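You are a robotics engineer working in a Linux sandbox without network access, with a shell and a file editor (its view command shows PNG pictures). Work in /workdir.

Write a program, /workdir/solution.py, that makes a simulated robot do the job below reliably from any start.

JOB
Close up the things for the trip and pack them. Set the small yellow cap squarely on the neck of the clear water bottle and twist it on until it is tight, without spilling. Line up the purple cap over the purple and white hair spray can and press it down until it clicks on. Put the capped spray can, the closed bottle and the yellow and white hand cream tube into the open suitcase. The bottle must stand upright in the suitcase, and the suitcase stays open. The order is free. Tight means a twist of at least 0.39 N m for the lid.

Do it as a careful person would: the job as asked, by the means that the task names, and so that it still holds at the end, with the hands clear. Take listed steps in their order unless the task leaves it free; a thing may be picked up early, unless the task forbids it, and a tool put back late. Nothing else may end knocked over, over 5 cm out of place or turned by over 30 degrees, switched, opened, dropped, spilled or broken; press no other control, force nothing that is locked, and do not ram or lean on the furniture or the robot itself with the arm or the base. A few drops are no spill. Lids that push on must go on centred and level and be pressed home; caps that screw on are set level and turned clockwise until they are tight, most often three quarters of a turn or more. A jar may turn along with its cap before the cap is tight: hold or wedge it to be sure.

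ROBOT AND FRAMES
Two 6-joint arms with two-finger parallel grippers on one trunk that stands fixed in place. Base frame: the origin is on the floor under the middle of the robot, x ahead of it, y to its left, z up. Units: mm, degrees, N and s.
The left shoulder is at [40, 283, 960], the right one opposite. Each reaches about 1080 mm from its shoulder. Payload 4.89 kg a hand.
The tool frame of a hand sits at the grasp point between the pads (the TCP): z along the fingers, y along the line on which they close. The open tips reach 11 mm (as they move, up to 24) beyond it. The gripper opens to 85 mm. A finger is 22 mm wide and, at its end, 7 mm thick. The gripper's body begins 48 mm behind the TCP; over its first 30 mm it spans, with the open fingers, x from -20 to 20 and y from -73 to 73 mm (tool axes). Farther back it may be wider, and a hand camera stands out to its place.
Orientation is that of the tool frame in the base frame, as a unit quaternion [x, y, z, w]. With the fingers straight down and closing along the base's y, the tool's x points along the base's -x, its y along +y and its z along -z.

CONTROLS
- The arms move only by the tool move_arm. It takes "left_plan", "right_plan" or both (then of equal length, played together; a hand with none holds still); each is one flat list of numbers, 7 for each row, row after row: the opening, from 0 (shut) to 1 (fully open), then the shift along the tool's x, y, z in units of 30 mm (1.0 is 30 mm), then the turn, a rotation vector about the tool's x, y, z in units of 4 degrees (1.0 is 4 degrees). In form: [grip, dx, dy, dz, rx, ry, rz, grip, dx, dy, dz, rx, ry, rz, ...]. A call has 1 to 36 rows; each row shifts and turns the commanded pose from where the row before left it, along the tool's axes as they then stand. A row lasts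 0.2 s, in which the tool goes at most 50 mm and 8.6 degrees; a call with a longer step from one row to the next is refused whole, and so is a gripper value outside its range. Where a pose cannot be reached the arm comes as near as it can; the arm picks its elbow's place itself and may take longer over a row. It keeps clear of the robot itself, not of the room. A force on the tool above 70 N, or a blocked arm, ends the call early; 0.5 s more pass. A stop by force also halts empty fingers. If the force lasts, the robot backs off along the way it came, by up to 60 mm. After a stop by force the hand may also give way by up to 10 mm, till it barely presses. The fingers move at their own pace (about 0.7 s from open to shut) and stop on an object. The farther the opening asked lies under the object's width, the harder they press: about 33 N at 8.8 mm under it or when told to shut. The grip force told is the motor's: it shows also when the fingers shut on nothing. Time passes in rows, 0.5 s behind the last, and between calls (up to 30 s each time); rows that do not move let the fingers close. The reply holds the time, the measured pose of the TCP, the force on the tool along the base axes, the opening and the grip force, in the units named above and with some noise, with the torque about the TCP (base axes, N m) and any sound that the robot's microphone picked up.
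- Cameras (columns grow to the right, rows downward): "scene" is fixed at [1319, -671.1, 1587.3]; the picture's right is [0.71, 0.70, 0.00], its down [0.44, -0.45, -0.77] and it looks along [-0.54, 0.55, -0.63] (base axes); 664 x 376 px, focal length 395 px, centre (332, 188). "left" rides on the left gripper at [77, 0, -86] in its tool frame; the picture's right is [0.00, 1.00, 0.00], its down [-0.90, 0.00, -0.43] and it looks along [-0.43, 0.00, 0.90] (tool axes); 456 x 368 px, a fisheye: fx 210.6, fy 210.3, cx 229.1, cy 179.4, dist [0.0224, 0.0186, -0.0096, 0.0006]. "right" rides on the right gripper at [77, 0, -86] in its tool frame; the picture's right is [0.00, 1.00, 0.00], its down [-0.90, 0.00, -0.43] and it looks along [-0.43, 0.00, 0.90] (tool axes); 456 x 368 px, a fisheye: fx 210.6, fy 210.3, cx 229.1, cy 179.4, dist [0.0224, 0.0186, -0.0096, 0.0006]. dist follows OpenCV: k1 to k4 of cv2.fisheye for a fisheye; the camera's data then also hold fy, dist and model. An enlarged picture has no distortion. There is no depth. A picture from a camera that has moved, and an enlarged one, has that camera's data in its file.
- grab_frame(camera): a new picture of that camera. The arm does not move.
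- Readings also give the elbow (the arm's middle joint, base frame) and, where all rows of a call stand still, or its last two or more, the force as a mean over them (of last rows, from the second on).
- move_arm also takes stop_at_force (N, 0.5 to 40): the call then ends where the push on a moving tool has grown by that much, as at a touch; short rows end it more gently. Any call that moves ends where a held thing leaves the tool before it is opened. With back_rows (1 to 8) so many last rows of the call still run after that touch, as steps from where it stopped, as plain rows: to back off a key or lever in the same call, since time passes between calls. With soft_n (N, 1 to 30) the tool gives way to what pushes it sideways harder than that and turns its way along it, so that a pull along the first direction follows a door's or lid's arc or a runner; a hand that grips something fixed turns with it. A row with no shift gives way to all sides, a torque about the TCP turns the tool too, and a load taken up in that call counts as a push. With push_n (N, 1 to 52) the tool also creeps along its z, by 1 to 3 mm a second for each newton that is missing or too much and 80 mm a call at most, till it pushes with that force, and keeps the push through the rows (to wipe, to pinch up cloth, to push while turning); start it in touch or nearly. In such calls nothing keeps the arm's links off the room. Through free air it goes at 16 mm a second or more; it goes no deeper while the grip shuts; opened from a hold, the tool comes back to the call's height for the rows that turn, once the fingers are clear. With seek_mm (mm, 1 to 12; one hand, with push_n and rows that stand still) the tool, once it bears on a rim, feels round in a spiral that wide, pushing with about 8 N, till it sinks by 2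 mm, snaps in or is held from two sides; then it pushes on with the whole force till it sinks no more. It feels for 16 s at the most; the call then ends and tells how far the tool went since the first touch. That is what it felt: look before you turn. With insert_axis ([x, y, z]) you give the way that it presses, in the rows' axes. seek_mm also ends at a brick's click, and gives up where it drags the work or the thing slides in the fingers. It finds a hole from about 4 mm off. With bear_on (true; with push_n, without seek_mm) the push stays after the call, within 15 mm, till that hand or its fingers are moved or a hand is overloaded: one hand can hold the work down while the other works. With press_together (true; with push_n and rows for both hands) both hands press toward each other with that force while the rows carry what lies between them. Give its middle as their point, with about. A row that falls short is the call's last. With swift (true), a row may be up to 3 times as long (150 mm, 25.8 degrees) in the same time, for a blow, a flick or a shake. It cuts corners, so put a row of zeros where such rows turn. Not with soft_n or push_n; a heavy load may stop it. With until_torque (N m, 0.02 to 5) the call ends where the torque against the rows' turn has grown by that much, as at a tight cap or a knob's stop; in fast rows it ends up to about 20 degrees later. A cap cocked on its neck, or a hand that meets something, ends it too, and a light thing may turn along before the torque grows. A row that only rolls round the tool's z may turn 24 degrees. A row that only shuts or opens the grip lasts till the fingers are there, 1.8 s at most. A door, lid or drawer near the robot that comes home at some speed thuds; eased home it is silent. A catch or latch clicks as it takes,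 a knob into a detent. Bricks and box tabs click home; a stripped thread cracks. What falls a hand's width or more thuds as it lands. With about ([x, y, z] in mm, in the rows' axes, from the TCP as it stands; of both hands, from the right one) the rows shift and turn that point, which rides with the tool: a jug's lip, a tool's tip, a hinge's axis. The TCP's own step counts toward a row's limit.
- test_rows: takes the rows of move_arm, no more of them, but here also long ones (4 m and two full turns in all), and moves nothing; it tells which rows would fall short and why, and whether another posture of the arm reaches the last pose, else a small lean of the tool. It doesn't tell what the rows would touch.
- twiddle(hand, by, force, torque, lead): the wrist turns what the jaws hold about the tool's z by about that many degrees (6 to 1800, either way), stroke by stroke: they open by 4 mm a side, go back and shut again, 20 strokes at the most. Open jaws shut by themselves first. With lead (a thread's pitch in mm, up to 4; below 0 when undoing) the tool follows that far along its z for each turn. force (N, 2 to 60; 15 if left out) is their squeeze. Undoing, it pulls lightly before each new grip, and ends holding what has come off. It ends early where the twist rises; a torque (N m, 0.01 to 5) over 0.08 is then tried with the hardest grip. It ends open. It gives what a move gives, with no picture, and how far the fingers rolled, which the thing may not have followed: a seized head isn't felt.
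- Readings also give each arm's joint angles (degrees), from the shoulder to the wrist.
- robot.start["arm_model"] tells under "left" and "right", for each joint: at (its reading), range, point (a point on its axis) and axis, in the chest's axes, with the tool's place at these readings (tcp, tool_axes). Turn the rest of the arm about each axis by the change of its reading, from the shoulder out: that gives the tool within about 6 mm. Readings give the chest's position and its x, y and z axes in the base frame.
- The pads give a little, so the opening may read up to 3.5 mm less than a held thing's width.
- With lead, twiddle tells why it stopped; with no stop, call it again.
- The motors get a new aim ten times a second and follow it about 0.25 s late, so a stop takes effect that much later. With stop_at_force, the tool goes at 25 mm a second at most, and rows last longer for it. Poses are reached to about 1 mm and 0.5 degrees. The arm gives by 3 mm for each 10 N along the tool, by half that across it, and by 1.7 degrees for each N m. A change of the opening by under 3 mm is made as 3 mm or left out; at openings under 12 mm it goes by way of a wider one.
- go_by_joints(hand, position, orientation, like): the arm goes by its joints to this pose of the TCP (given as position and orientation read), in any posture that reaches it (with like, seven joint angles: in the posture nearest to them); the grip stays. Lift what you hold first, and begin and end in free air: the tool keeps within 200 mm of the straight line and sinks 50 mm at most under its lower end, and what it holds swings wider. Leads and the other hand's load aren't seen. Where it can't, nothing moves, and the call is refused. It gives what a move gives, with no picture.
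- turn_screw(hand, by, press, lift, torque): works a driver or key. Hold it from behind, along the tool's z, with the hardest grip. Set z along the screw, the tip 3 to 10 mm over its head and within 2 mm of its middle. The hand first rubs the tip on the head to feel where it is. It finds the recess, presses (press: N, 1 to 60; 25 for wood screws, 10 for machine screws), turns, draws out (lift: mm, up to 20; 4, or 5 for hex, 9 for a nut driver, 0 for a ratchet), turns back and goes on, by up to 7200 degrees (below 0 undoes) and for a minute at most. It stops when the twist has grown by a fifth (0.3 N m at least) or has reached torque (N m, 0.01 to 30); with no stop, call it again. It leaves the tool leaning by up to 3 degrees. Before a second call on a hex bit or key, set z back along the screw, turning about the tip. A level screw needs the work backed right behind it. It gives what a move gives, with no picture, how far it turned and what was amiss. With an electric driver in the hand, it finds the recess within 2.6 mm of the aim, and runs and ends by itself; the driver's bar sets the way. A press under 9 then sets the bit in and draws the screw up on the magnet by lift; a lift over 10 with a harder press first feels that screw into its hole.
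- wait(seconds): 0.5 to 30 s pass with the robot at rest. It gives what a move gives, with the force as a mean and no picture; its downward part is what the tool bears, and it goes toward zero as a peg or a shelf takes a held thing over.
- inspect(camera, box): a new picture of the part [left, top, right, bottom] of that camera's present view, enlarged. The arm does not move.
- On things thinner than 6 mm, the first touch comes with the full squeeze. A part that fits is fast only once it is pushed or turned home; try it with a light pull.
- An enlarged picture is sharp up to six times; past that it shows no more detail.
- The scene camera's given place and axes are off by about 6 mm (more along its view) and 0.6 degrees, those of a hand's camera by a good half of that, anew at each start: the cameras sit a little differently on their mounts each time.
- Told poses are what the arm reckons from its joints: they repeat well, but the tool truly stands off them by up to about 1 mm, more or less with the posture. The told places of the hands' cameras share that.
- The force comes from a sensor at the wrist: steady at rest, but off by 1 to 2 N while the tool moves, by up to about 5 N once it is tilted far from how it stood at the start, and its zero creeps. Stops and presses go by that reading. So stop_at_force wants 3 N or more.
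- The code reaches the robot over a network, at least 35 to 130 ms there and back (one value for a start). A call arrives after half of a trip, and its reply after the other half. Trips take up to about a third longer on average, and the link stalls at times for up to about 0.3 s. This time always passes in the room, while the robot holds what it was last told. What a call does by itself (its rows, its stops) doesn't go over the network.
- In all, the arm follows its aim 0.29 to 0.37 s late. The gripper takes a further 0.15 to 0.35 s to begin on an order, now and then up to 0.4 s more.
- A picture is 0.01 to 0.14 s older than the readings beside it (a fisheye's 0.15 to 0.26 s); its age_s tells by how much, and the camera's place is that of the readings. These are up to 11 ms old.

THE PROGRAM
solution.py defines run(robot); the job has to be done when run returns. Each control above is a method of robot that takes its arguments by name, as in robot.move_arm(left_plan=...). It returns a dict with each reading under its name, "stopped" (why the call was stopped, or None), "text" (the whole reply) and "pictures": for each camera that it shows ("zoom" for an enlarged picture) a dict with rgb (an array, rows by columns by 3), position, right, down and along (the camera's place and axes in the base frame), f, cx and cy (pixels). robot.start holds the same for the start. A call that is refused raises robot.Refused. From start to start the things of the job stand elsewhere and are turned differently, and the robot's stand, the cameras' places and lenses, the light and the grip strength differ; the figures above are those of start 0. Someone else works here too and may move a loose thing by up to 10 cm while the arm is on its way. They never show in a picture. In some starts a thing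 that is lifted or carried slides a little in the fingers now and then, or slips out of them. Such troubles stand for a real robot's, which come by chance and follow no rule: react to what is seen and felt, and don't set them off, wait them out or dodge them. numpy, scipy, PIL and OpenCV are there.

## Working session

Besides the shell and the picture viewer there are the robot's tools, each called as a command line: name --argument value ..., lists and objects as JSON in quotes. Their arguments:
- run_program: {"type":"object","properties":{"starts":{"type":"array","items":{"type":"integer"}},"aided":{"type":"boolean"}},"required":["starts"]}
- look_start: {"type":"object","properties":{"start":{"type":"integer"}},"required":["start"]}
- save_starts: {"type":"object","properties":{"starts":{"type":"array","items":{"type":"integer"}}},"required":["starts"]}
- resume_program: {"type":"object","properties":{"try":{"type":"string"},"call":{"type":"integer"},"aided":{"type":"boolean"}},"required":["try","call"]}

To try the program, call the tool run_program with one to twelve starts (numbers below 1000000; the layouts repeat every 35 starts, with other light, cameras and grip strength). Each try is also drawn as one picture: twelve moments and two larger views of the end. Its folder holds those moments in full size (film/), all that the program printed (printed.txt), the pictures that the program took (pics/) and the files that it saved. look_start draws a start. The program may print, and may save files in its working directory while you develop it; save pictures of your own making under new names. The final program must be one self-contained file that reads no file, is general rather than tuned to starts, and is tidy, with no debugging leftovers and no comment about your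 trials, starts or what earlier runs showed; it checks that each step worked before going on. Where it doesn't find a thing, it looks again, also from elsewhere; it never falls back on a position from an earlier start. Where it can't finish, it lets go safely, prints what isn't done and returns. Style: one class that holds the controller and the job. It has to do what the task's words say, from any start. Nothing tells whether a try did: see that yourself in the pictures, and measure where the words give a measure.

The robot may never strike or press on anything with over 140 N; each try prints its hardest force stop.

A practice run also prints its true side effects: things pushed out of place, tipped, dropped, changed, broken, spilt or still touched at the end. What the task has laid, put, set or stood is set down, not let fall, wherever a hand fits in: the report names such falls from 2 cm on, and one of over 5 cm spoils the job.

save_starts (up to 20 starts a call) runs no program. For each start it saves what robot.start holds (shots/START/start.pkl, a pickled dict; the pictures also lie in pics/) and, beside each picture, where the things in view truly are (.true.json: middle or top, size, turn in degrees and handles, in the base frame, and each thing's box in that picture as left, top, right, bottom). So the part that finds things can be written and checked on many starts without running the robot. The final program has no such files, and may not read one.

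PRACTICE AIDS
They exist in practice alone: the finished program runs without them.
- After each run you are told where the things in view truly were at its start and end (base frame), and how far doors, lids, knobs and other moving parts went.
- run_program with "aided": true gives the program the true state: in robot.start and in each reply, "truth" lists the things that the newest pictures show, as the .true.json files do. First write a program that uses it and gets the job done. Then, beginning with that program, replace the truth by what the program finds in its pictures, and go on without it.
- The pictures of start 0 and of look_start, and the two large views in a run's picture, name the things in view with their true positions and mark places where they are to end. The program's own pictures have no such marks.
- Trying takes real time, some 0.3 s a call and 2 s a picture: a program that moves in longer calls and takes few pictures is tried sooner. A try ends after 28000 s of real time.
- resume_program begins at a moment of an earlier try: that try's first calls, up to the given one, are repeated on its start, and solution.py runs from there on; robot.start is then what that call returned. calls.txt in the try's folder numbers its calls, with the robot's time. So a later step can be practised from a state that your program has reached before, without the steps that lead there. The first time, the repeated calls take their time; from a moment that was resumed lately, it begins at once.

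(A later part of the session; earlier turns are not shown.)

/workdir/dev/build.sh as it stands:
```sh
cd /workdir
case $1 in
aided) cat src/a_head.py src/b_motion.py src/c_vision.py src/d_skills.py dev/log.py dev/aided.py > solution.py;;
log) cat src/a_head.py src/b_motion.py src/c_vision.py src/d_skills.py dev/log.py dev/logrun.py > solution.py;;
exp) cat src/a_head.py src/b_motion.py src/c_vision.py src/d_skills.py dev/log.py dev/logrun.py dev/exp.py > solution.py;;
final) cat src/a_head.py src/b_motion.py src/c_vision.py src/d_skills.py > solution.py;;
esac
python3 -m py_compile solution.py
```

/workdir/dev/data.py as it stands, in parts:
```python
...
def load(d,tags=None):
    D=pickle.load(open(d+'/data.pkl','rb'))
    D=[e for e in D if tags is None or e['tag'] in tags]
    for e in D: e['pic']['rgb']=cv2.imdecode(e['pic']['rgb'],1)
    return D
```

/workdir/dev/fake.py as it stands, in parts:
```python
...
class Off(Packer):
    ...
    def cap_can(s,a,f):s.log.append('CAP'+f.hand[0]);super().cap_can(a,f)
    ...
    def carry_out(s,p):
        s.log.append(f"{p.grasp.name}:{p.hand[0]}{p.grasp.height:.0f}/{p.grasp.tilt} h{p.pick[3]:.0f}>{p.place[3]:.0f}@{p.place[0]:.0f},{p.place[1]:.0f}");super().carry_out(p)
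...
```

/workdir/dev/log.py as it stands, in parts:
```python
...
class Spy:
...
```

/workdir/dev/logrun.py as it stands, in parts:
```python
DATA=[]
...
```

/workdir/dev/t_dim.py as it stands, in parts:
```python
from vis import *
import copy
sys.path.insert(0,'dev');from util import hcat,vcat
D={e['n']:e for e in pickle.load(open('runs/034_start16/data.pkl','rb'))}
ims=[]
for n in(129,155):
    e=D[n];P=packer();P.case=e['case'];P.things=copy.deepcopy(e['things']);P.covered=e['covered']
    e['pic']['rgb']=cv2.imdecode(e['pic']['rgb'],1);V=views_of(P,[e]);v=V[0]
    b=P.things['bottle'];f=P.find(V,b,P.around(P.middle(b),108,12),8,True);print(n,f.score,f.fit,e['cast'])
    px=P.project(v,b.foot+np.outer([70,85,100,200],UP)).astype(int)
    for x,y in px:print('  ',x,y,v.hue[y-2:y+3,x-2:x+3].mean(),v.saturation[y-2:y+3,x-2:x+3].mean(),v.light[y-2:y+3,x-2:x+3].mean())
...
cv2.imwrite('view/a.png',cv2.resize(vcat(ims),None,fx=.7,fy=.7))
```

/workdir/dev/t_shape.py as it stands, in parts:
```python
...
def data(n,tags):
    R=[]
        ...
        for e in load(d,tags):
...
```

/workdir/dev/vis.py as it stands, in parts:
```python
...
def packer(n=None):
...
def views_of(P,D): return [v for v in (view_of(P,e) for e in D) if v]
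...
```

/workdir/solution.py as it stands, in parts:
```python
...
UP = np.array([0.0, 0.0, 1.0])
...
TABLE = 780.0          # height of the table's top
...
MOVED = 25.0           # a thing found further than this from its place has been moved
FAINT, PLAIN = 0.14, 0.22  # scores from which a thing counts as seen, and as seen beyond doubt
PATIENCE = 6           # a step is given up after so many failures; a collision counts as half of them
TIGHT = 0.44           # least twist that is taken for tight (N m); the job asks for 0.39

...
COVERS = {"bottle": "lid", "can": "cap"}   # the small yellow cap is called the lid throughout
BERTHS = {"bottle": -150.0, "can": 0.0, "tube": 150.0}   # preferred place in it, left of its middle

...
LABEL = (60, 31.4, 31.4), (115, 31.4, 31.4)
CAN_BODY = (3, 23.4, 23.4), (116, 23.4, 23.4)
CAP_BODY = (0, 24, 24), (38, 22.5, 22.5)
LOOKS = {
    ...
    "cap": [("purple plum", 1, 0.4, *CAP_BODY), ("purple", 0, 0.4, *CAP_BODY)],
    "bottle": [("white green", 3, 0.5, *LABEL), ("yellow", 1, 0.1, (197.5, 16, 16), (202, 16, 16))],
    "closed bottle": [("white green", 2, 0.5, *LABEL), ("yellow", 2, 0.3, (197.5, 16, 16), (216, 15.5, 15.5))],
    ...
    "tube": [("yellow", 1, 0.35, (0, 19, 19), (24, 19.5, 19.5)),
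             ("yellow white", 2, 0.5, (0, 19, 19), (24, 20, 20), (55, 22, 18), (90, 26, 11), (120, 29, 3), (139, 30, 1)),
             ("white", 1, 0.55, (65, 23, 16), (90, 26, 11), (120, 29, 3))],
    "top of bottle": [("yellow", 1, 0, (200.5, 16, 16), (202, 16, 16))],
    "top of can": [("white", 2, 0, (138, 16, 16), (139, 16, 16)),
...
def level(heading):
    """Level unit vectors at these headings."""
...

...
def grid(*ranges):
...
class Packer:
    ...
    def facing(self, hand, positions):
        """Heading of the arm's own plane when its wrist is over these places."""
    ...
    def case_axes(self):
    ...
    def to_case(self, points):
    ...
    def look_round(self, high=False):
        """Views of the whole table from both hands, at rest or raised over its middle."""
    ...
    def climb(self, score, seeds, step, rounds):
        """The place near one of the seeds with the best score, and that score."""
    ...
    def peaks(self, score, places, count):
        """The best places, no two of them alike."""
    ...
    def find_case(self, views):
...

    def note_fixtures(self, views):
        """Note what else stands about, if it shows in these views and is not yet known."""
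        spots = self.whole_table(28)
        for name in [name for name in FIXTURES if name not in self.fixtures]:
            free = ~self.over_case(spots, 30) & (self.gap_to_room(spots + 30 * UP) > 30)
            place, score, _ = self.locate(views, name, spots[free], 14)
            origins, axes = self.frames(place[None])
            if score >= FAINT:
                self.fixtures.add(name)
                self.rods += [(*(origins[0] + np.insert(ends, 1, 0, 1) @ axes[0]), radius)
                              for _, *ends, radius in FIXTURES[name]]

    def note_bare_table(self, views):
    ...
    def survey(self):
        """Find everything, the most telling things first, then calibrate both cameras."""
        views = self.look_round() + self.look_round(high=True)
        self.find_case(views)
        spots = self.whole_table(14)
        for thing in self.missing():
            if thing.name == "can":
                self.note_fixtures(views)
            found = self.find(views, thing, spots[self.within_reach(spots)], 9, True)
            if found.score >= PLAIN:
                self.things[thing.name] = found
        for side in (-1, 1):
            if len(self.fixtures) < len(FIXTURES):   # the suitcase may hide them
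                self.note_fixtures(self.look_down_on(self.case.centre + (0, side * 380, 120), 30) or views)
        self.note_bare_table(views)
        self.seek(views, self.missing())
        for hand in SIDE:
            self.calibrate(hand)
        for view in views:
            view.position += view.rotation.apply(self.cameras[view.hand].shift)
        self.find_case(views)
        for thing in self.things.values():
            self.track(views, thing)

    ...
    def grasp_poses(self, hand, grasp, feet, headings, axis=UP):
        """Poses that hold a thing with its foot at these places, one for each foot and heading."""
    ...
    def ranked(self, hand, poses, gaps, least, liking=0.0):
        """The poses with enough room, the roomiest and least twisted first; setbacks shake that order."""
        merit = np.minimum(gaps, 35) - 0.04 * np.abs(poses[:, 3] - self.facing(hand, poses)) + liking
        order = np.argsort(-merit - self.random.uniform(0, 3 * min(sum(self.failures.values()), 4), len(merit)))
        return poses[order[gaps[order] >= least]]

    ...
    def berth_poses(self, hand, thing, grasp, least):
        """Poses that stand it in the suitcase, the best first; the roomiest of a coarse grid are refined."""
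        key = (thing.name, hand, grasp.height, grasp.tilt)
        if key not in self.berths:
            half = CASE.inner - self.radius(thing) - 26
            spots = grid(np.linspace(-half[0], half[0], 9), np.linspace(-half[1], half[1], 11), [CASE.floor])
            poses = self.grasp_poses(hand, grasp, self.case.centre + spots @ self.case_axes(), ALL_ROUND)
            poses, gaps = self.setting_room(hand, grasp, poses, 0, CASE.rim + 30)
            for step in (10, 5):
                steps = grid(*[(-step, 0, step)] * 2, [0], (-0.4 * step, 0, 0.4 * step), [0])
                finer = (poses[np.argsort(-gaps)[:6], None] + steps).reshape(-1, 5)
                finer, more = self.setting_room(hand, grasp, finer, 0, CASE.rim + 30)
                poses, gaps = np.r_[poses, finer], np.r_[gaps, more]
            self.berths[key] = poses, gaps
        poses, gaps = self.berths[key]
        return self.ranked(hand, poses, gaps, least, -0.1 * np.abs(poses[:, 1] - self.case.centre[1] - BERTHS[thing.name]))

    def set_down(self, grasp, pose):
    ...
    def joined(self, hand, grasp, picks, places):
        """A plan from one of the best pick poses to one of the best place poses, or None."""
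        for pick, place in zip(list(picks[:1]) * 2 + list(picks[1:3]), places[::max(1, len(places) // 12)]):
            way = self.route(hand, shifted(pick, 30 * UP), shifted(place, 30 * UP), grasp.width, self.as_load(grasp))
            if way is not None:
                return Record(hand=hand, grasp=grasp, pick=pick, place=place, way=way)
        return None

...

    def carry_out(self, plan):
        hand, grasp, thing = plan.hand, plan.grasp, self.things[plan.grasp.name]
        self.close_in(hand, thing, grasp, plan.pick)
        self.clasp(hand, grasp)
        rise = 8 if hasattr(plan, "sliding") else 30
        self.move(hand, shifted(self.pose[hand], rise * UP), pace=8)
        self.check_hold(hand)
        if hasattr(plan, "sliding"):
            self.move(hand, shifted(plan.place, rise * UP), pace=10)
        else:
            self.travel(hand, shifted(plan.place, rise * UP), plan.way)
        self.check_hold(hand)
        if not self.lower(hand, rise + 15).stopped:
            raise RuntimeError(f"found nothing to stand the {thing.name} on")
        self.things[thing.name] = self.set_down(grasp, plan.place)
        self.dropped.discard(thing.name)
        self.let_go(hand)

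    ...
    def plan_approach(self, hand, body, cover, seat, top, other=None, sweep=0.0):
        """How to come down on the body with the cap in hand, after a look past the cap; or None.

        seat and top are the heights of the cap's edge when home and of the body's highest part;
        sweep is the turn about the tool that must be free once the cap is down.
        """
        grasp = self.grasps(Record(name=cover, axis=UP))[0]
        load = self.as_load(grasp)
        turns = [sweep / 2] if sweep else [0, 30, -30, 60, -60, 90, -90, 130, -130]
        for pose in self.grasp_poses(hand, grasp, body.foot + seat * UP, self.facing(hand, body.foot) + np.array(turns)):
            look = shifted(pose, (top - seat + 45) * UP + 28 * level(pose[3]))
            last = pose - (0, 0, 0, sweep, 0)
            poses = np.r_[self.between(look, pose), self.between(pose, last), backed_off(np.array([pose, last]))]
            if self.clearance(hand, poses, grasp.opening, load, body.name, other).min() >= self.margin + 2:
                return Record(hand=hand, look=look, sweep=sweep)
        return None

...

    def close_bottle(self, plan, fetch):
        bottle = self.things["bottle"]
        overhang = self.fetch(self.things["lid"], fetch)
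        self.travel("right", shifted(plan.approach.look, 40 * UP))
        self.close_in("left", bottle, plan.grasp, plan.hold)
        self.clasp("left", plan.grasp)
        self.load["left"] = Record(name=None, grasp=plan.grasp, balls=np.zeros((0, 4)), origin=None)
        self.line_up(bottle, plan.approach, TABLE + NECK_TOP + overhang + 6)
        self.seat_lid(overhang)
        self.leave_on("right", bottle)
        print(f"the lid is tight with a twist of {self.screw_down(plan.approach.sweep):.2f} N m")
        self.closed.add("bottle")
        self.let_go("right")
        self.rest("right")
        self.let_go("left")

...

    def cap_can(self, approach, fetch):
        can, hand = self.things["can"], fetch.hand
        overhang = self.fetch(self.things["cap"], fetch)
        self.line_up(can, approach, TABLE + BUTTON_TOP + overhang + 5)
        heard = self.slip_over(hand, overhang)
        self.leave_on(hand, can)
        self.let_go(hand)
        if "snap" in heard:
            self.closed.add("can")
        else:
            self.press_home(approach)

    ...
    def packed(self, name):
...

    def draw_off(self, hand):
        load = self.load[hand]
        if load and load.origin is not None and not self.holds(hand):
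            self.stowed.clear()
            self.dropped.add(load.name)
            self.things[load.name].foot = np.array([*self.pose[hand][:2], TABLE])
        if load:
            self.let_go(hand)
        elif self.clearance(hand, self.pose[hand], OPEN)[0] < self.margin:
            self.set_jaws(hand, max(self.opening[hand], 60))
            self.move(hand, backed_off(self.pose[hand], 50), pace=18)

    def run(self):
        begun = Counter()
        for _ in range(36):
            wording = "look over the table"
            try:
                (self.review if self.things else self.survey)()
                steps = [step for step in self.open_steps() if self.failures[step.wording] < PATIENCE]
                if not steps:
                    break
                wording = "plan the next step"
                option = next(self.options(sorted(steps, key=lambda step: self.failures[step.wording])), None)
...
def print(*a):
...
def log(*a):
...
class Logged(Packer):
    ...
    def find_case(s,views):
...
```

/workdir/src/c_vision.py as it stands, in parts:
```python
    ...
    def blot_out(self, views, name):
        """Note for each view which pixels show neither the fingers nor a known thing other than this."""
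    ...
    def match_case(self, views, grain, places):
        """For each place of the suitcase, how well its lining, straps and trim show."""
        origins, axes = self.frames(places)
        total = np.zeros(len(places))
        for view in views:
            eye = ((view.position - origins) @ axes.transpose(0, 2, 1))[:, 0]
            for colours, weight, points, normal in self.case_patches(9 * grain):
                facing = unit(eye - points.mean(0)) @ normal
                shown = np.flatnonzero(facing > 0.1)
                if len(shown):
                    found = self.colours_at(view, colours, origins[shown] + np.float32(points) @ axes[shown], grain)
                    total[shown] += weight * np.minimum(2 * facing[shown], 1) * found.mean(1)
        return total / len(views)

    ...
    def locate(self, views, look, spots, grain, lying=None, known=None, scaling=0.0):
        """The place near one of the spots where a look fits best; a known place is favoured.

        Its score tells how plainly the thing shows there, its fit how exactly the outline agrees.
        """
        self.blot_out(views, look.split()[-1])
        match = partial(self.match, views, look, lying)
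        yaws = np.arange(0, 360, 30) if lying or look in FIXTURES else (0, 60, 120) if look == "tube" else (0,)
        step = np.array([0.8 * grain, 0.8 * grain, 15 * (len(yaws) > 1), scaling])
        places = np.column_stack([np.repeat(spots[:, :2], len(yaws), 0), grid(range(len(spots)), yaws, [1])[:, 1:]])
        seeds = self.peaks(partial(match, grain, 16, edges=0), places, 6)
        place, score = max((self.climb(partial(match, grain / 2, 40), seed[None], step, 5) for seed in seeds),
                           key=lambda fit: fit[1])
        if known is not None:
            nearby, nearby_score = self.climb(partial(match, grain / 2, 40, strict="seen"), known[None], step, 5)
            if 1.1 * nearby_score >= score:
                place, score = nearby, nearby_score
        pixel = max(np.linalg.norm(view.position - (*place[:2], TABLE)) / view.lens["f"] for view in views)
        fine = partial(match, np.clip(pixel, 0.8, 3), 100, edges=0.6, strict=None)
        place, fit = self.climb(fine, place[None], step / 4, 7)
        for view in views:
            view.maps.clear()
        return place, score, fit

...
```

```bash
cd /workdir && rm -rf src_v5 && cp -r src src_v5 && python3 - <<'E'
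import sys;sys.path.insert(0,'dev');from sub import *
sub(A,'''CAN_BODY = (3, 23.4, 23.4), (116, 23.4, 23.4)
''','''NECK_RING = (197.5, 16, 16), (202, 16, 16)
CAN_BODY = (3, 23.4, 23.4), (116, 23.4, 23.4)
''')
sub(A,'''("yellow", 1, 0.1, (197.5, 16, 16), (202, 16, 16))],''','''("yellow", 1, 0, *NECK_RING), ("yellow", 0, 0.1, *NECK_RING)],''')
sub(A,'''             ("yellow white", 2, 0.5, (0, 19, 19), (24, 20, 20), (55, 22, 18), (90, 26, 11), (120, 29, 3), (139, 30, 1)),
''','''             ("yellow white", 2, 0.5, (0, 19, 19), (24, 20, 20), (55, 22, 18), (90, 26, 11), (120, 29, 3),
              (139, 30, 1)),
''')
sub(A,"preferred place in it, left of its middle","preferred place in the suitcase, left of its middle")
sub(C,'''    def note_fixtures(self, views):''','''    def follow_case(self, views):
        """Find the suitcase anew if it has been moved; what is packed has gone with it."""
        known = np.array([*self.case.centre[:2], self.case.yaw])
        steps, match = np.arange(-120.0, 121, 15), partial(self.match_case, views, 5)
        seeds = self.peaks(partial(self.match_case, views, 10), known + grid(steps, steps, (-10, 0, 10)), 3)
        place, score = self.climb(match, seeds, (8, 8, 3), 5)
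        if np.linalg.norm((place - known)[:2]) > MOVED and score > 1.15 * match(known[None])[0]:
            inside = [(thing, self.to_case(thing.foot)) for name, thing in self.things.items() if self.packed(name)]
            views = views + self.look_round(high=True)
            self.case = Record(centre=np.array([*place[:2], TABLE]), yaw=place[2])
            self.find_case(views)
            self.note_bare_table(views)
            self.stowed.clear()
            for thing, local in inside:
                thing.foot = self.case.centre + local @ self.case_axes()

    def note_fixtures(self, views):''')
sub(C,'''        views = self.look_round()
        lost = [''','''        views = self.look_round()
        self.follow_case(views)
        lost = [''')
sub(D,"the roomiest and least twisted first; setbacks shake that order.","the roomiest and least twisted first; failed steps shake that order.")
sub(D,'''        return self.ranked(hand, poses, gaps, least, -0.1 * np.abs(poses[:, 1] - self.case.centre[1] - BERTHS[thing.name]))
''','''        astray = np.abs(poses[:, 1] - self.case.centre[1] - BERTHS[thing.name])
        return self.ranked(hand, poses, gaps, least, -0.1 * astray)
''')
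sub(D,'''        for pose in self.grasp_poses(hand, grasp, body.foot + seat * UP, self.facing(hand, body.foot) + np.array(turns)):
''','''        headings = self.facing(hand, body.foot) + np.array(turns)
        for pose in self.grasp_poses(hand, grasp, body.foot + seat * UP, headings):
''')
E
bash dev/build.sh final; awk 'length>120{print FILENAME": "FNR": "length}' solution.py; python3 -m pyflakes solution.py 2>&1 | head; python3 - <<'E'
import ast,re
s=open('/workdir/solution.py').read();t=ast.parse(s)
names=[n.name for n in ast.walk(t) if isinstance(n,ast.FunctionDef)]+[x.id for n in t.body if isinstance(n,ast.Assign) for y in n.targets for x in ast.walk(y) if isinstance(x,ast.Name)]+[a.asname or a.name for n in t.body if isinstance(n,(ast.Import,ast.ImportFrom)) for a in n.names]
print([n for n in names if len(re.findall(r'\b'+n+r'\b',s))<2])
print([c for c in re.findall(r'"(\w+)": \(-?\d+, \d+, -?[\d.]+, [\d.]+\)',s) if len(re.findall(r'["\s]'+c+r'["\s]',s))<2])
print([k for k in 'inner outer floor rim hinge lid_length lid_depth lid_angle strap'.split() if 'CASE.'+k not in s])
E
cat > dev/t_casechk.py <<'E'
# follow_case on logged review views: no alarm as it is, and found again with the belief set off
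from vis import *
import re,copy
rng=np.random.default_rng(1)
for d in sys.argv[1:]:
    D={e['n']:e for e in pickle.load(open(d+'/data.pkl','rb'))};pics=[];last=None;out=[]
    for e in D.values():e['pic']['rgb']=cv2.imdecode(e['pic']['rgb'],1)
    for l in open(d+'/log.txt'):
        m=re.match(r'    #(\d+) (inspect|grab)',l)
        if m and int(m[1]) in D:pics.append(int(m[1]))
        if re.match(r'  find \w+ v6 ',l) and pics[-1]!=last:
            last=pics[-1];E=[D[n] for n in pics[-6:]]
            if E[0]['case'] is None:continue
            P=packer();c=E[0]['case'];P.case=c;P.things=copy.deepcopy(E[0]['things']);V=views_of(P,E)
            P.look_round=lambda high:views_of(P,[D[n] for n in sorted(D)[6:12]])
            t=time.time();P.follow_case(V);t=time.time()-t
            a='' if P.case is c else 'FALSE'
            off=rng.uniform(40,100)*level(np.array(rng.uniform(0,360)))
            P.case=Record(centre=c.centre+off,yaw=c.yaw);P.follow_case(V)
            out.append(f"{a}{np.linalg.norm(P.case.centre-c.centre):.0f}")
    print(d[5:],*out,f'{t:.1f}s',flush=True)
E
time python3 dev/t_casechk.py runs/033_start* runs/027_start* runs/028_start25*; python3 dev/t_dim.py | grep -v "^  "
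```

```text
python3.13: No module named pyflakes
['__init__']
[]
[]
033_start251 3 9 4 5 6 3 3 0.2s
033_start255 2 7 3 7 3 6 3 0.2s
033_start256 2 2 3 2 8 2 0.2s
033_start257 1 4 1 1 3 1 1 0.2s
033_start258 3 5 4 3 6 3 0.2s
033_start259 2 2 3 4 2 2 2 0.2s
033_start260 2 4 2 2 8 2 0.2s
033_start261 2 5 2 5 5 3 3 2 1 0.2s
033_start262 2 2 2 4 1 4 1 0.3s
033_start263 0 4 1 1 1 1 0.3s
027_start240 2 2 2 2 2 3 2 0.2s
027_start241 3 3 5 3 3 4 5 3 4 4 4 0.2s
027_start249 1 6 3 1 2 1 1 2 1 1 0.2s
027_start284 0 2 0 2 2 1 1 3 2 0.2s
028_start250 1 1 2 4 2 1 2 1 3 6 0.2s
028_start251 4 10 2 8 2 1 4 3 4 3 0.2s
028_start252 1 4 3 3 5 3 0.2s
028_start253 2 3 5 2 5 3 2 0.3s
028_start254 1 0 0 1 2 0 1 2 0.3s
129 0.34344759142528236 0.2705050944420238 [-0.00102317  0.04004937]
155 0.3525429140051562 0.2809701395550546 [-0.00102317  0.04004937]
real	2m10.572s
user	2m9.785s
sys	0m0.455s
```

```bash
cd /workdir && cp dev/exp.py dev/exp_cramp.py && cat > dev/exp.py <<'E'
# experiment: the believed place of the suitcase is set off once something is packed
class Exp(Logged):
    done=False
    def review(s):
        if not s.done and any(s.packed(n) for n in s.things):
            s.done=True;off=75*level(np.array(np.random.default_rng(int(s.case.centre[0]*100)).uniform(0,360)))
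            for n in s.things:
                if s.packed(n):s.things[n].foot=s.things[n].foot+off
            print('EXP case was',np.round(s.case.centre),'set off by',np.round(off))
            s.case=Record(centre=s.case.centre+off,yaw=s.case.yaw)
            super().review();print('EXP case now',np.round(s.case.centre));return
        super().review()
def run(robot):
    try: Exp(Spy(robot)).run()
    finally: pickle.dump(DATA,open('data.pkl','wb'))
E
time python3 dev/fake.py 0 4 2>&1 | tail -30 | cut -c1-150; bash dev/build.sh exp
```

```text
sol:846: RuntimeWarning: invalid value encountered in divide
Traceback (most recent call last):
  File "/workdir/dev/fake.py", line 49, in <module>
    for n in map(int,sys.argv[1:]): trial(n)
                                    ~~~~~^^^
  File "/workdir/dev/fake.py", line 47, in trial
    vis.print=pr;p.run();builtins.print(n,f'cpu{time.time()-t:.0f} sim{r.t:.0f}',' | '.join(p.log),flush=True)
                 ~~~~~^^
  File "sol", line 1694, in run
  File "sol", line 1142, in review
  File "sol", line 1036, in follow_case
  File "sol", line 852, in climb
ValueError: operands could not be broadcast together with shapes (0,1) (27,3) 
real	0m0.796s
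user	0m0.953s
sys	0m0.036s
```

```bash
cd /workdir && python3 - <<'E'
import sys;sys.path.insert(0,'dev');from sub import *
sub(C,"return total / len(views)","return total / max(len(views), 1)")
sub(C,'''        self.blot_out(views, look.split()[-1])
''','''        if not views or not len(spots):
            raise RuntimeError(f"no view of any place where the {look} could be")
        self.blot_out(views, look.split()[-1])
''')
E
time python3 dev/fake.py 0 4 2>&1 | tail -30 | cut -c1-400; bash dev/build.sh exp
```

```text
0 cpu37 sim197 CAPl | can:r143/50 h24>4@1001,-250 | SCREW320 | bottle:r208/50 h12>-4@1053,-399 | tube:l104/50 h-7>24@697,413 | tube:r104/50 h32>8@1018,-132
4 cpu17 sim212 tube:r104/50 h28>84@917,-444 | cap:l30/30 h-24>-24@671,26 | CAPl | can:l143/50 h0>-62@940,-73 | lid:r12/25 h0>0@641,-284 | SCREW200 | bottle:r208/60 h12>54@1002,-472
real	0m55.073s
user	0m53.768s
sys	0m0.322s
```

run_program --starts '[3,39,20]'

```text
start 3: the program ran to its end; ended at 504 s after 227 calls; force stops 0; side effects: none; picture: runs/035_start3/film.png
truly, at the start (base frame, mm): water bottle middle [701.0, -104.0, 886.0], turned -124.0 degrees; hair spray can middle [908.0, 111.0, 857.0], turned 51.0 degrees; weekend case top [1100.0, -250.0, 786.0], turned 0.0 degrees; hand cream tube middle [744.0, 479.0, 850.0], turned -165.0 degrees
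truly, at the end (base frame, mm): water bottle middle [1051.0, -403.0, 892.0], turned -142.0 degrees; hair spray can middle [1001.0, -278.0, 863.0], turned 33.0 degrees; weekend case top [1100.0, -250.0, 786.0], turned 0.0 degrees; hand cream tube middle [1013.0, -166.0, 856.0], turned -92.0 degrees
truly, parts that move: left hasp turns from 0 (shut) to 100 (open) degrees: 100 at the start, 100 to 100 on the way, 100 at the end; hair spray button slides from 0 (shut) to 3 (open) mm: -0 at the start, -0 to -0 on the way, -0 at the end; right hasp turns from 0 (shut) to 100 (open) degrees: 100 at the start, 100 to 100 on the way, 100 at the end; right table drawer slides from 0 (shut) to 340 (open) mm: -0 at the start, -0 to -0 on the way, -0 at the end; water mister trigger turns from 0 (shut) to 20 (open) degrees: -0 at the start, -0 to -0 on the way, -0 at the end; case lid turns from 0 (shut) to 102 (open) degrees: 102 at the start, 102 to 102 on the way, 102 at the end; desk fan vanes turns from 0 (shut) to 180 (open) degrees: 0 at the start, 0 to 0 on the way, 0 at the end; iron heat dial turns from 0 (shut) to 270 (open) degrees: 0 at the start, 0 to 0 on the way, 0 at the end
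next: screw the lid on the bottle
the lid is tight with a twist of 0.54 N m
next: pack the bottle
EXP case was [1093. -254.  780.] set off by [61. 44.  0.]
EXP case now [1092. -253.  780.]
next: move the tube to a better place
next: pack the tube
next: move the can to a better place
next: put the cap on the can
next: pack the can
the job is done

start 39: the program ran to its end; ended at 1194 s after 554 calls; force stops 0; side effects: none; picture: runs/035_start39/film.png
truly, at the start (base frame, mm): water bottle middle [631.0, -147.0, 886.0], turned 178.0 degrees; hair spray can middle [822.0, 227.0, 857.0], turned -165.0 degrees; weekend case top [995.0, -280.0, 786.0], turned 179.0 degrees; hand cream tube middle [638.0, 80.0, 850.0], turned -62.0 degrees; case lid middle [756.0, -276.0, 1062.0], turned to 102.0 degrees (shut 0.0, open 102.0); hair spray button middle [822.0, 227.0, 931.0], slid to -0.0 (shut 0.0, open 3.0); lid middle [690.0, -280.0, 786.0], turned 0.0 degrees
truly, at the end (base frame, mm): water bottle middle [993.0, -458.0, 892.0], turned 174.0 degrees; hair spray can middle [956.0, -88.0, 863.0], turned 134.0 degrees; weekend case top [995.0, -280.0, 786.0], turned 179.0 degrees; hand cream tube middle [910.0, -444.0, 856.0], turned -10.0 degrees; case lid middle [756.0, -276.0, 1062.0], turned to 102.0 degrees (shut 0.0, open 102.0)
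truly, parts that move: case lid turns from 0 (shut) to 102 (open) degrees: 102 at the start, 102 to 102 on the way, 102 at the end; hair spray button slides from 0 (shut) to 3 (open) mm: -0 at the start, -0 to -0 on the way, -0 at the end; water mister trigger turns from 0 (shut) to 20 (open) degrees: -0 at the start, -0 to -0 on the way, -0 at the end; desk fan vanes turns from 0 (shut) to 180 (open) degrees: 0 at the start, 0 to 0 on the way, 0 at the end; iron heat dial turns from 0 (shut) to 270 (open) degrees: 0 at the start, 0 to 0 on the way, 0 at the end; right table drawer slides from 0 (shut) to 340 (open) mm: -0 at the start, -0 to -0 on the way, -0 at the end; middle table drawer slides from 0 (shut) to 340 (open) mm: 0 at the start, 0 to 0 on the way, 0 at the end; right hasp turns from 0 (shut) to 100 (open) degrees: 100 at the start, 100 to 100 on the way, 100 at the end
next: move the cap to a better place
next: put the cap on the can
next: pack the can
EXP case was [ 994. -277.  780.] set off by [-55.  51.   0.]
EXP case now [ 987. -278.  780.]
next: pack the tube
cannot see the tube
next: move the lid to a better place
next: screw the lid on the bottle
could not screw the lid on the bottle: the right arm stopped: stopped in row 7 (right hand): the held thing left the tool; the commanded pose is now the measured one
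cannot see the tube
next: screw the lid on the bottle
could not screw the lid on the bottle: the lid lies the other way up
next: move the lid to a better place
next: move the lid to a better place
next: screw the lid on the bottle
could not screw the lid on the bottle: the right arm stopped: stopped in row 8 (right hand): the held thing left the tool; the commanded pose is now the measured one
cannot see the tube
next: move the lid to a better place
could not move the lid to a better place: the lid lies the other way up
next: move the lid to a better place
could not move the lid to a better place: the left arm stopped: stopped in row 30 (left hand): the held thing left the tool; the commanded pose is now the measured one
cannot see the tube
next: move the lid to a better place
could not move the lid to a better place: the lid lies the other way up
next: move the lid to a better place
next: move the lid to a better place
next: screw the lid on the bottle
the lid is tight with a twist of 0.58 N m
next: pack the bottle
the job is done

start 20: the program ran to its end; ended at 454 s after 210 calls; force stops 0; side effects: none; picture: runs/035_start20/film.png
truly, at the start (base frame, mm): water bottle middle [728.0, -391.0, 886.0], turned -20.0 degrees; hair spray can middle [766.0, -1.0, 857.0], turned 39.0 degrees; weekend case top [1000.0, -300.0, 786.0], turned 0.0 degrees; hand cream tube middle [709.0, 295.0, 850.0], turned 47.0 degrees; right hasp middle [794.0, -460.0, 873.0], turned to 100.0 degrees (shut 0.0, open 100.0); hair spray button middle [766.0, -1.0, 931.0], slid to -0.0 (shut 0.0, open 3.0); wash bag middle [700.0, -580.0, 822.0]; lid middle [640.0, -330.0, 786.0], turned 0.0 degrees
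truly, at the end (base frame, mm): water bottle middle [1044.0, -450.0, 892.0], turned -26.0 degrees; hair spray can middle [1022.0, -291.0, 863.0], turned 75.0 degrees; weekend case top [1000.0, -300.0, 786.0], turned 0.0 degrees; hand cream tube middle [910.0, -141.0, 856.0], turned 65.0 degrees
truly, parts that move: right hasp turns from 0 (shut) to 100 (open) degrees: 100 at the start, 100 to 100 on the way, 100 at the end; hair spray button slides from 0 (shut) to 3 (open) mm: -0 at the start, -0 to -0 on the way, -0 at the end; left hasp turns from 0 (shut) to 100 (open) degrees: 100 at the start, 100 to 100 on the way, 100 at the end; iron heat dial turns from 0 (shut) to 270 (open) degrees: 0 at the start, 0 to 0 on the way, 0 at the end; case lid turns from 0 (shut) to 102 (open) degrees: 102 at the start, 102 to 102 on the way, 102 at the end; right table drawer slides from 0 (shut) to 340 (open) mm: -0 at the start, -0 to -0 on the way, -0 at the end; water mister trigger turns from 0 (shut) to 20 (open) degrees: -0 at the start, -0 to -0 on the way, -0 at the end; desk fan vanes turns from 0 (shut) to 180 (open) degrees: 0 at the start, 0 to 0 on the way, 0 at the end
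next: pack the tube
EXP case was [ 995. -298.  780.] set off by [19. 73.  0.]
EXP case now [ 997. -299.  780.]
next: put the cap on the can
next: pack the can
next: move the bottle to a better place
next: screw the lid on the bottle
the lid is tight with a twist of 0.56 N m
next: pack the bottle
the job is done
```

View /workdir/runs/035_start39/film.png

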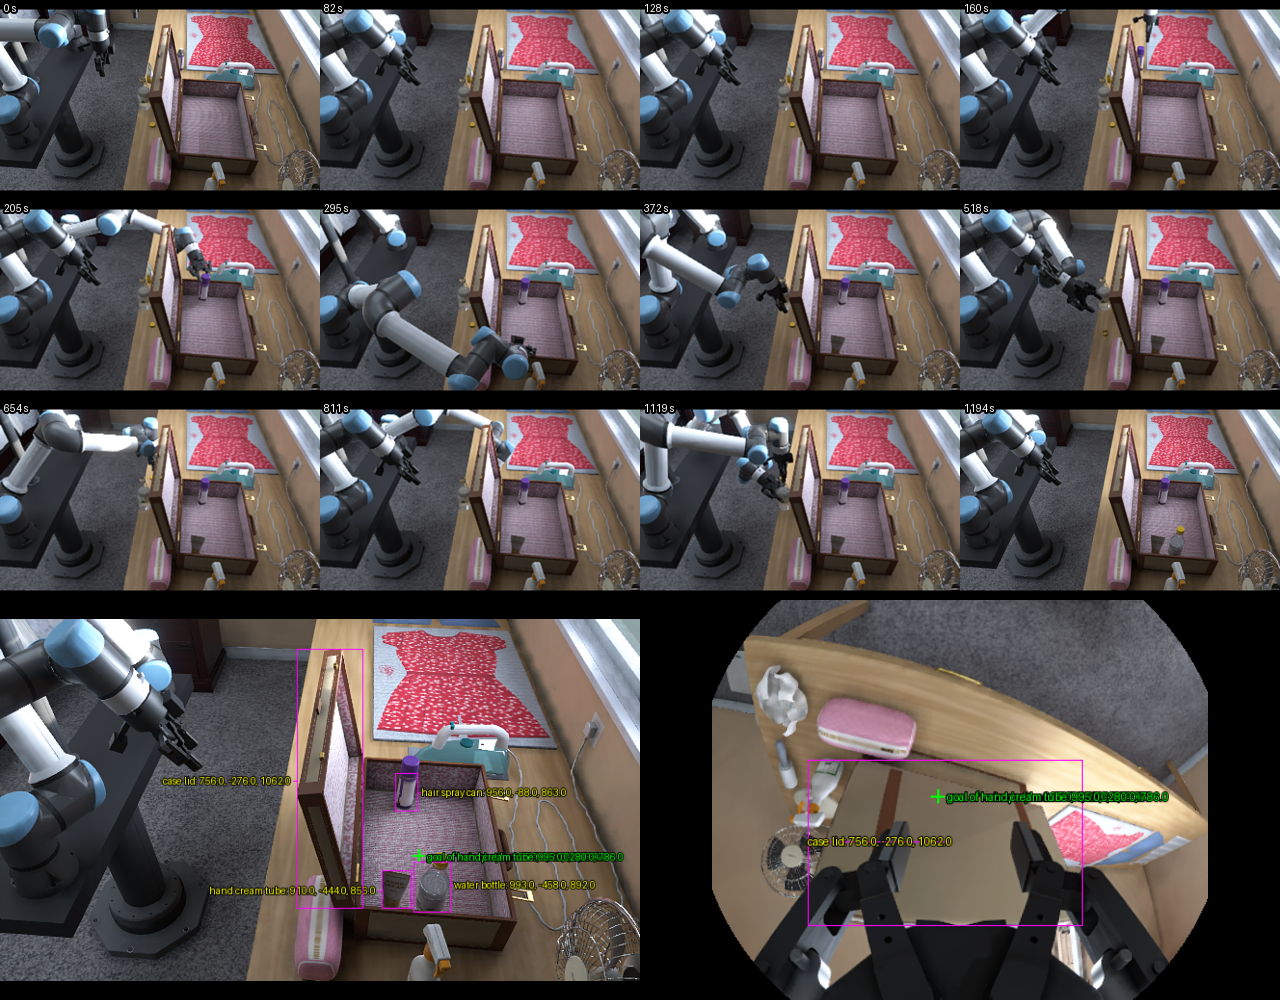

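```bash
cd /workdir && grep -n -E "left the tool" -B4 -A1 runs/035_start39/log.txt | cut -c1-170 | head -40; grep -n "cannot see the tube" -B22 runs/035_start39/log.txt | grep -E "find|cannot" | head -30 | cut -c1-120
```

```text
273-  find lid v1 LYING s=0.54 fit=0.33 at [ 645. -342.  796.] yaw 1 moved 18.0 
274-  find lid v2 s=0.70 fit=0.67 at [ 646. -341.  786.] yaw 90 moved 0.1 
275-    #189 425.5 r n=8 {'stop_at_force': 15} p=[646.7, -341.3, 804.3] F=[0.9, 0.6, 0.7] Tz=-0.01 w=62.4 g=0.0 q7=-5.0 
276-    #190 427.6 r n=1  p=[646.8, -341.3, 804.3] F=[0.9, 0.4, 0.7] Tz=-0.02 w=31.6 g=32.7 q7=-5.0 
277:    #191 429.8 r n=7  p=[645.6, -340.7, 849.8] F=[0.5, 1.1, -0.1] Tz=-0.02 w=20.8 g=0.1 q7=-5.5 ['stopped in row 7 (right hand): the held thing left the tool']
278:could not screw the lid on the bottle: the right arm stopped: stopped in row 7 (right hand): the held thing left the tool; the commanded pose is now the measured one
279-    #192 wait {'seconds': 1.5}
--
428-  find lid v2 s=0.72 fit=0.64 at [650. 106. 786.] yaw 162 moved 0.2 
429-    #299 658.0 r n=8 {'stop_at_force': 15} p=[649.9, 105.4, 804.7] F=[0.7, 0.9, 0.7] Tz=0.0 w=62.0 g=0.0 q7=8.1 
430-    #300 659.5 r n=1  p=[649.9, 105.4, 804.6] F=[0.8, 0.8, 0.7] Tz=-0.01 w=31.2 g=32.7 q7=8.1 
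431-    #301 661.6 r n=7  p=[649.6, 106.1, 849.8] F=[0.1, 0.6, -0.1] Tz=-0.01 w=31.2 g=32.5 q7=8.1 
432:    #302 663.6 r n=17  p=[638.5, 13.0, 949.7] F=[0.4, 0.7, 0.6] Tz=-0.01 w=0.0 g=26.7 q7=-33.1 ['heard: thud', 'stopped in row 8 (right hand): the held thing left the
433:could not screw the lid on the bottle: the right arm stopped: stopped in row 8 (right hand): the held thing left the tool; the commanded pose is now the measured one
434-    #303 wait {'seconds': 1.5}
--
536-  find lid v2 s=0.71 fit=0.55 at [698.  31. 786.] yaw 0 moved 13.0 
537-    #375 809.0 l n=8 {'stop_at_force': 15} p=[706.5, 36.7, 806.0] F=[1.1, -1.0, 0.8] Tz=-0.16 w=62.4 g=0.0 q7=36.6 
538-    #376 811.1 l n=1  p=[706.6, 36.7, 806.0] F=[1.6, -1.0, 0.4] Tz=-0.2 w=31.6 g=32.9 q7=36.8 
539-    #377 813.2 l n=7  p=[706.6, 37.9, 835.4] F=[1.1, -1.1, -0.6] Tz=-0.19 w=31.6 g=31.6 q7=36.6 
540:    #378 819.8 l n=36  p=[718.0, 77.2, 847.1] F=[0.7, 0.2, 0.1] Tz=-0.07 w=12.8 g=1.9 q7=-104.7 ['stopped in row 30 (left hand): the held thing left the tool']
541:could not move the lid to a better place: the left arm stopped: stopped in row 30 (left hand): the held thing left the tool; the commanded pose is now the measured on
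542-    #379 wait {'seconds': 1.5}
210-  find tube v2 s=0.09 fit=0.21 at [ 919. -431.  856.] yaw 161 moved 11.2 
211-  find tube v2 LYING s=0.05 fit=0.19 at [ 946. -387.  807.] yaw 59 moved 21.9 
220-  find tube v4 s=0.13 fit=0.19 at [ 910. -445.  856.] yaw 158 moved 4.8 
221-  find tube v4 LYING s=0.04 fit=0.13 at [ 924. -283.  807.] yaw 335 moved 196.3 
226-  find tube v2 s=0.08 fit=0.23 at [ 911. -447.  856.] yaw 172 moved 1.7 
227-  find tube v2 LYING s=0.05 fit=0.19 at [ 947. -386.  807.] yaw 58 moved 21.0 
228:cannot see the tube
321-  find tube v2 s=0.05 fit=0.25 at [ 910. -449.  856.] yaw 172 moved 8.8 
322-  find tube v2 LYING s=0.01 fit=0.15 at [ 861. -415.  807.] yaw 300 moved 124.6 
331-  find tube v4 s=0.15 fit=0.19 at [ 907. -427.  856.] yaw 187 moved 15.5 
332-  find tube v4 LYING s=0.04 fit=0.12 at [ 847. -403.  807.] yaw 173 moved 36.8 
341-  find tube v4 s=0.01 fit=0.10 at [ 917. -419.  856.] yaw 180 moved 12.8 
342-  find tube v4 LYING s=0.01 fit=0.16 at [ 875. -466.  807.] yaw 89 moved 115.6 
343:cannot see the tube
488-  find tube v2 s=0.07 fit=0.25 at [ 911. -449.  856.] yaw 173 moved 8.3 
489-  find tube v2 LYING s=0.04 fit=0.14 at [ 885. -414.  807.] yaw 100 moved 49.3 
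498-  find tube v4 s=0.18 fit=0.22 at [ 909. -449.  856.] yaw 162 moved 8.7 
499-  find tube v4 LYING s=0.03 fit=0.13 at [ 930. -247.  807.] yaw 334 moved 230.3 
504-  find tube v2 s=0.08 fit=0.24 at [ 911. -447.  856.] yaw 169 moved 2.4 
505-  find tube v2 LYING s=0.05 fit=0.18 at [ 946. -389.  807.] yaw 58 moved 21.0 
506:cannot see the tube
596-  find tube v2 s=0.05 fit=0.23 at [ 909. -453.  856.] yaw 179 moved 12.2 
597-  find tube v2 LYING s=0.01 fit=0.15 at [ 866. -414.  807.] yaw 303 moved 123.1 
606-  find tube v4 s=0.17 fit=0.21 at [ 909. -448.  856.] yaw 163 moved 8.1 
607-  find tube v4 LYING s=0.03 fit=0.14 at [ 931. -247.  807.] yaw 337 moved 227.1 
612-  find tube v2 s=0.03 fit=0.25 at [ 911. -448.  856.] yaw 170 moved 2.2 
613-  find tube v2 LYING s=0.00 fit=0.20 at [ 847. -387.  807.] yaw 283 moved 152.1 
614:cannot see the tube
```

```bash
cd /workdir && python3 - <<'E'
import sys;sys.path.insert(0,'dev');from sub import *
sub(A,"PATIENCE = 6           # a step is given up after so many failures; a collision counts as half of them\n",
 "PATIENCE = 8           # a step is given up after so many failures; a collision counts as half of them\nROUNDS = 48            # most steps that are begun in all\n")
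sub(D,"for _ in range(36):","for _ in range(ROUNDS):")
sub(D,"pick=pick, place=place, way=way)","pick=pick, place=place, way=way, sliding=False)")
sub(D,'''rise = 8 if hasattr(plan, "sliding") else 30''','''rise = 8 if plan.sliding else 30''')
sub(D,'''if hasattr(plan, "sliding"):''','''if plan.sliding:''')
sub(D,'''    def carry_out(self, plan):
''','''    def carry_out(self, plan):
        """Take a thing, carry it to its place and set it down there."""
''')
sub(D,'''    def close_bottle(self, plan, fetch):
''','''    def close_bottle(self, plan, fetch):
        """The left hand holds the bottle while the right one sets the lid on and screws it tight."""
''')
sub(D,'''    def cap_can(self, approach, fetch):
''','''    def cap_can(self, approach, fetch):
        """Set the cap on the can, and press it home unless it has clicked already."""
''')
sub(D,'''    def run(self):
''','''    def run(self):
        """Look, do the next step that is possible, and look again, until nothing is left to do."""
''')
sub(D,'''    def draw_off(self, hand):
''','''    def draw_off(self, hand):
        """Take the hand off whatever it touches, and note a thing that it has lost."""
''')
E
bash dev/build.sh final; awk 'length>120{print FILENAME": "FNR": "length}' solution.py; grep -n -E "#|\"\"\"" solution.py | grep -i -E "start|trial|run |runs|debug|todo|test" | cut -c1-160; grep -n -E "open\(|pickle|truth|import " solution.py; grep -c "^class " solution.py; wc solution.py; python3 dev/fake.py 7 2>&1 | tail -3 | cut -c1-300; cp solution.py dev/final_candidate1.py
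```

```text
410:        """Corner poses of a free way from start to goal, or None."""
1270:        """Whether test passes with the thing resting like this, and also so many mm off."""
7:from collections import Counter
8:from functools import partial
9:from itertools import islice, product
10:from types import SimpleNamespace as Record
12:import cv2
13:import numpy as np
14:from scipy.sparse.csgraph import dijkstra
15:from scipy.spatial import KDTree
16:from scipy.spatial.transform import Rotation
754:    def in_the_open(self, view, points, pixels):
785:            weights = self.in_the_open(view, spots, pixels).reshape(len(shown), 3, count) / count
1
 1729 10796 93903 solution.py
7 cpu5 sim179 tube:r104/40 h97>32@1033,-183 | CAPl | can:r143/50 h24>-0@951,-233 | SCREW320 | bottle:r208/50 h12>-4@1006,-339
```

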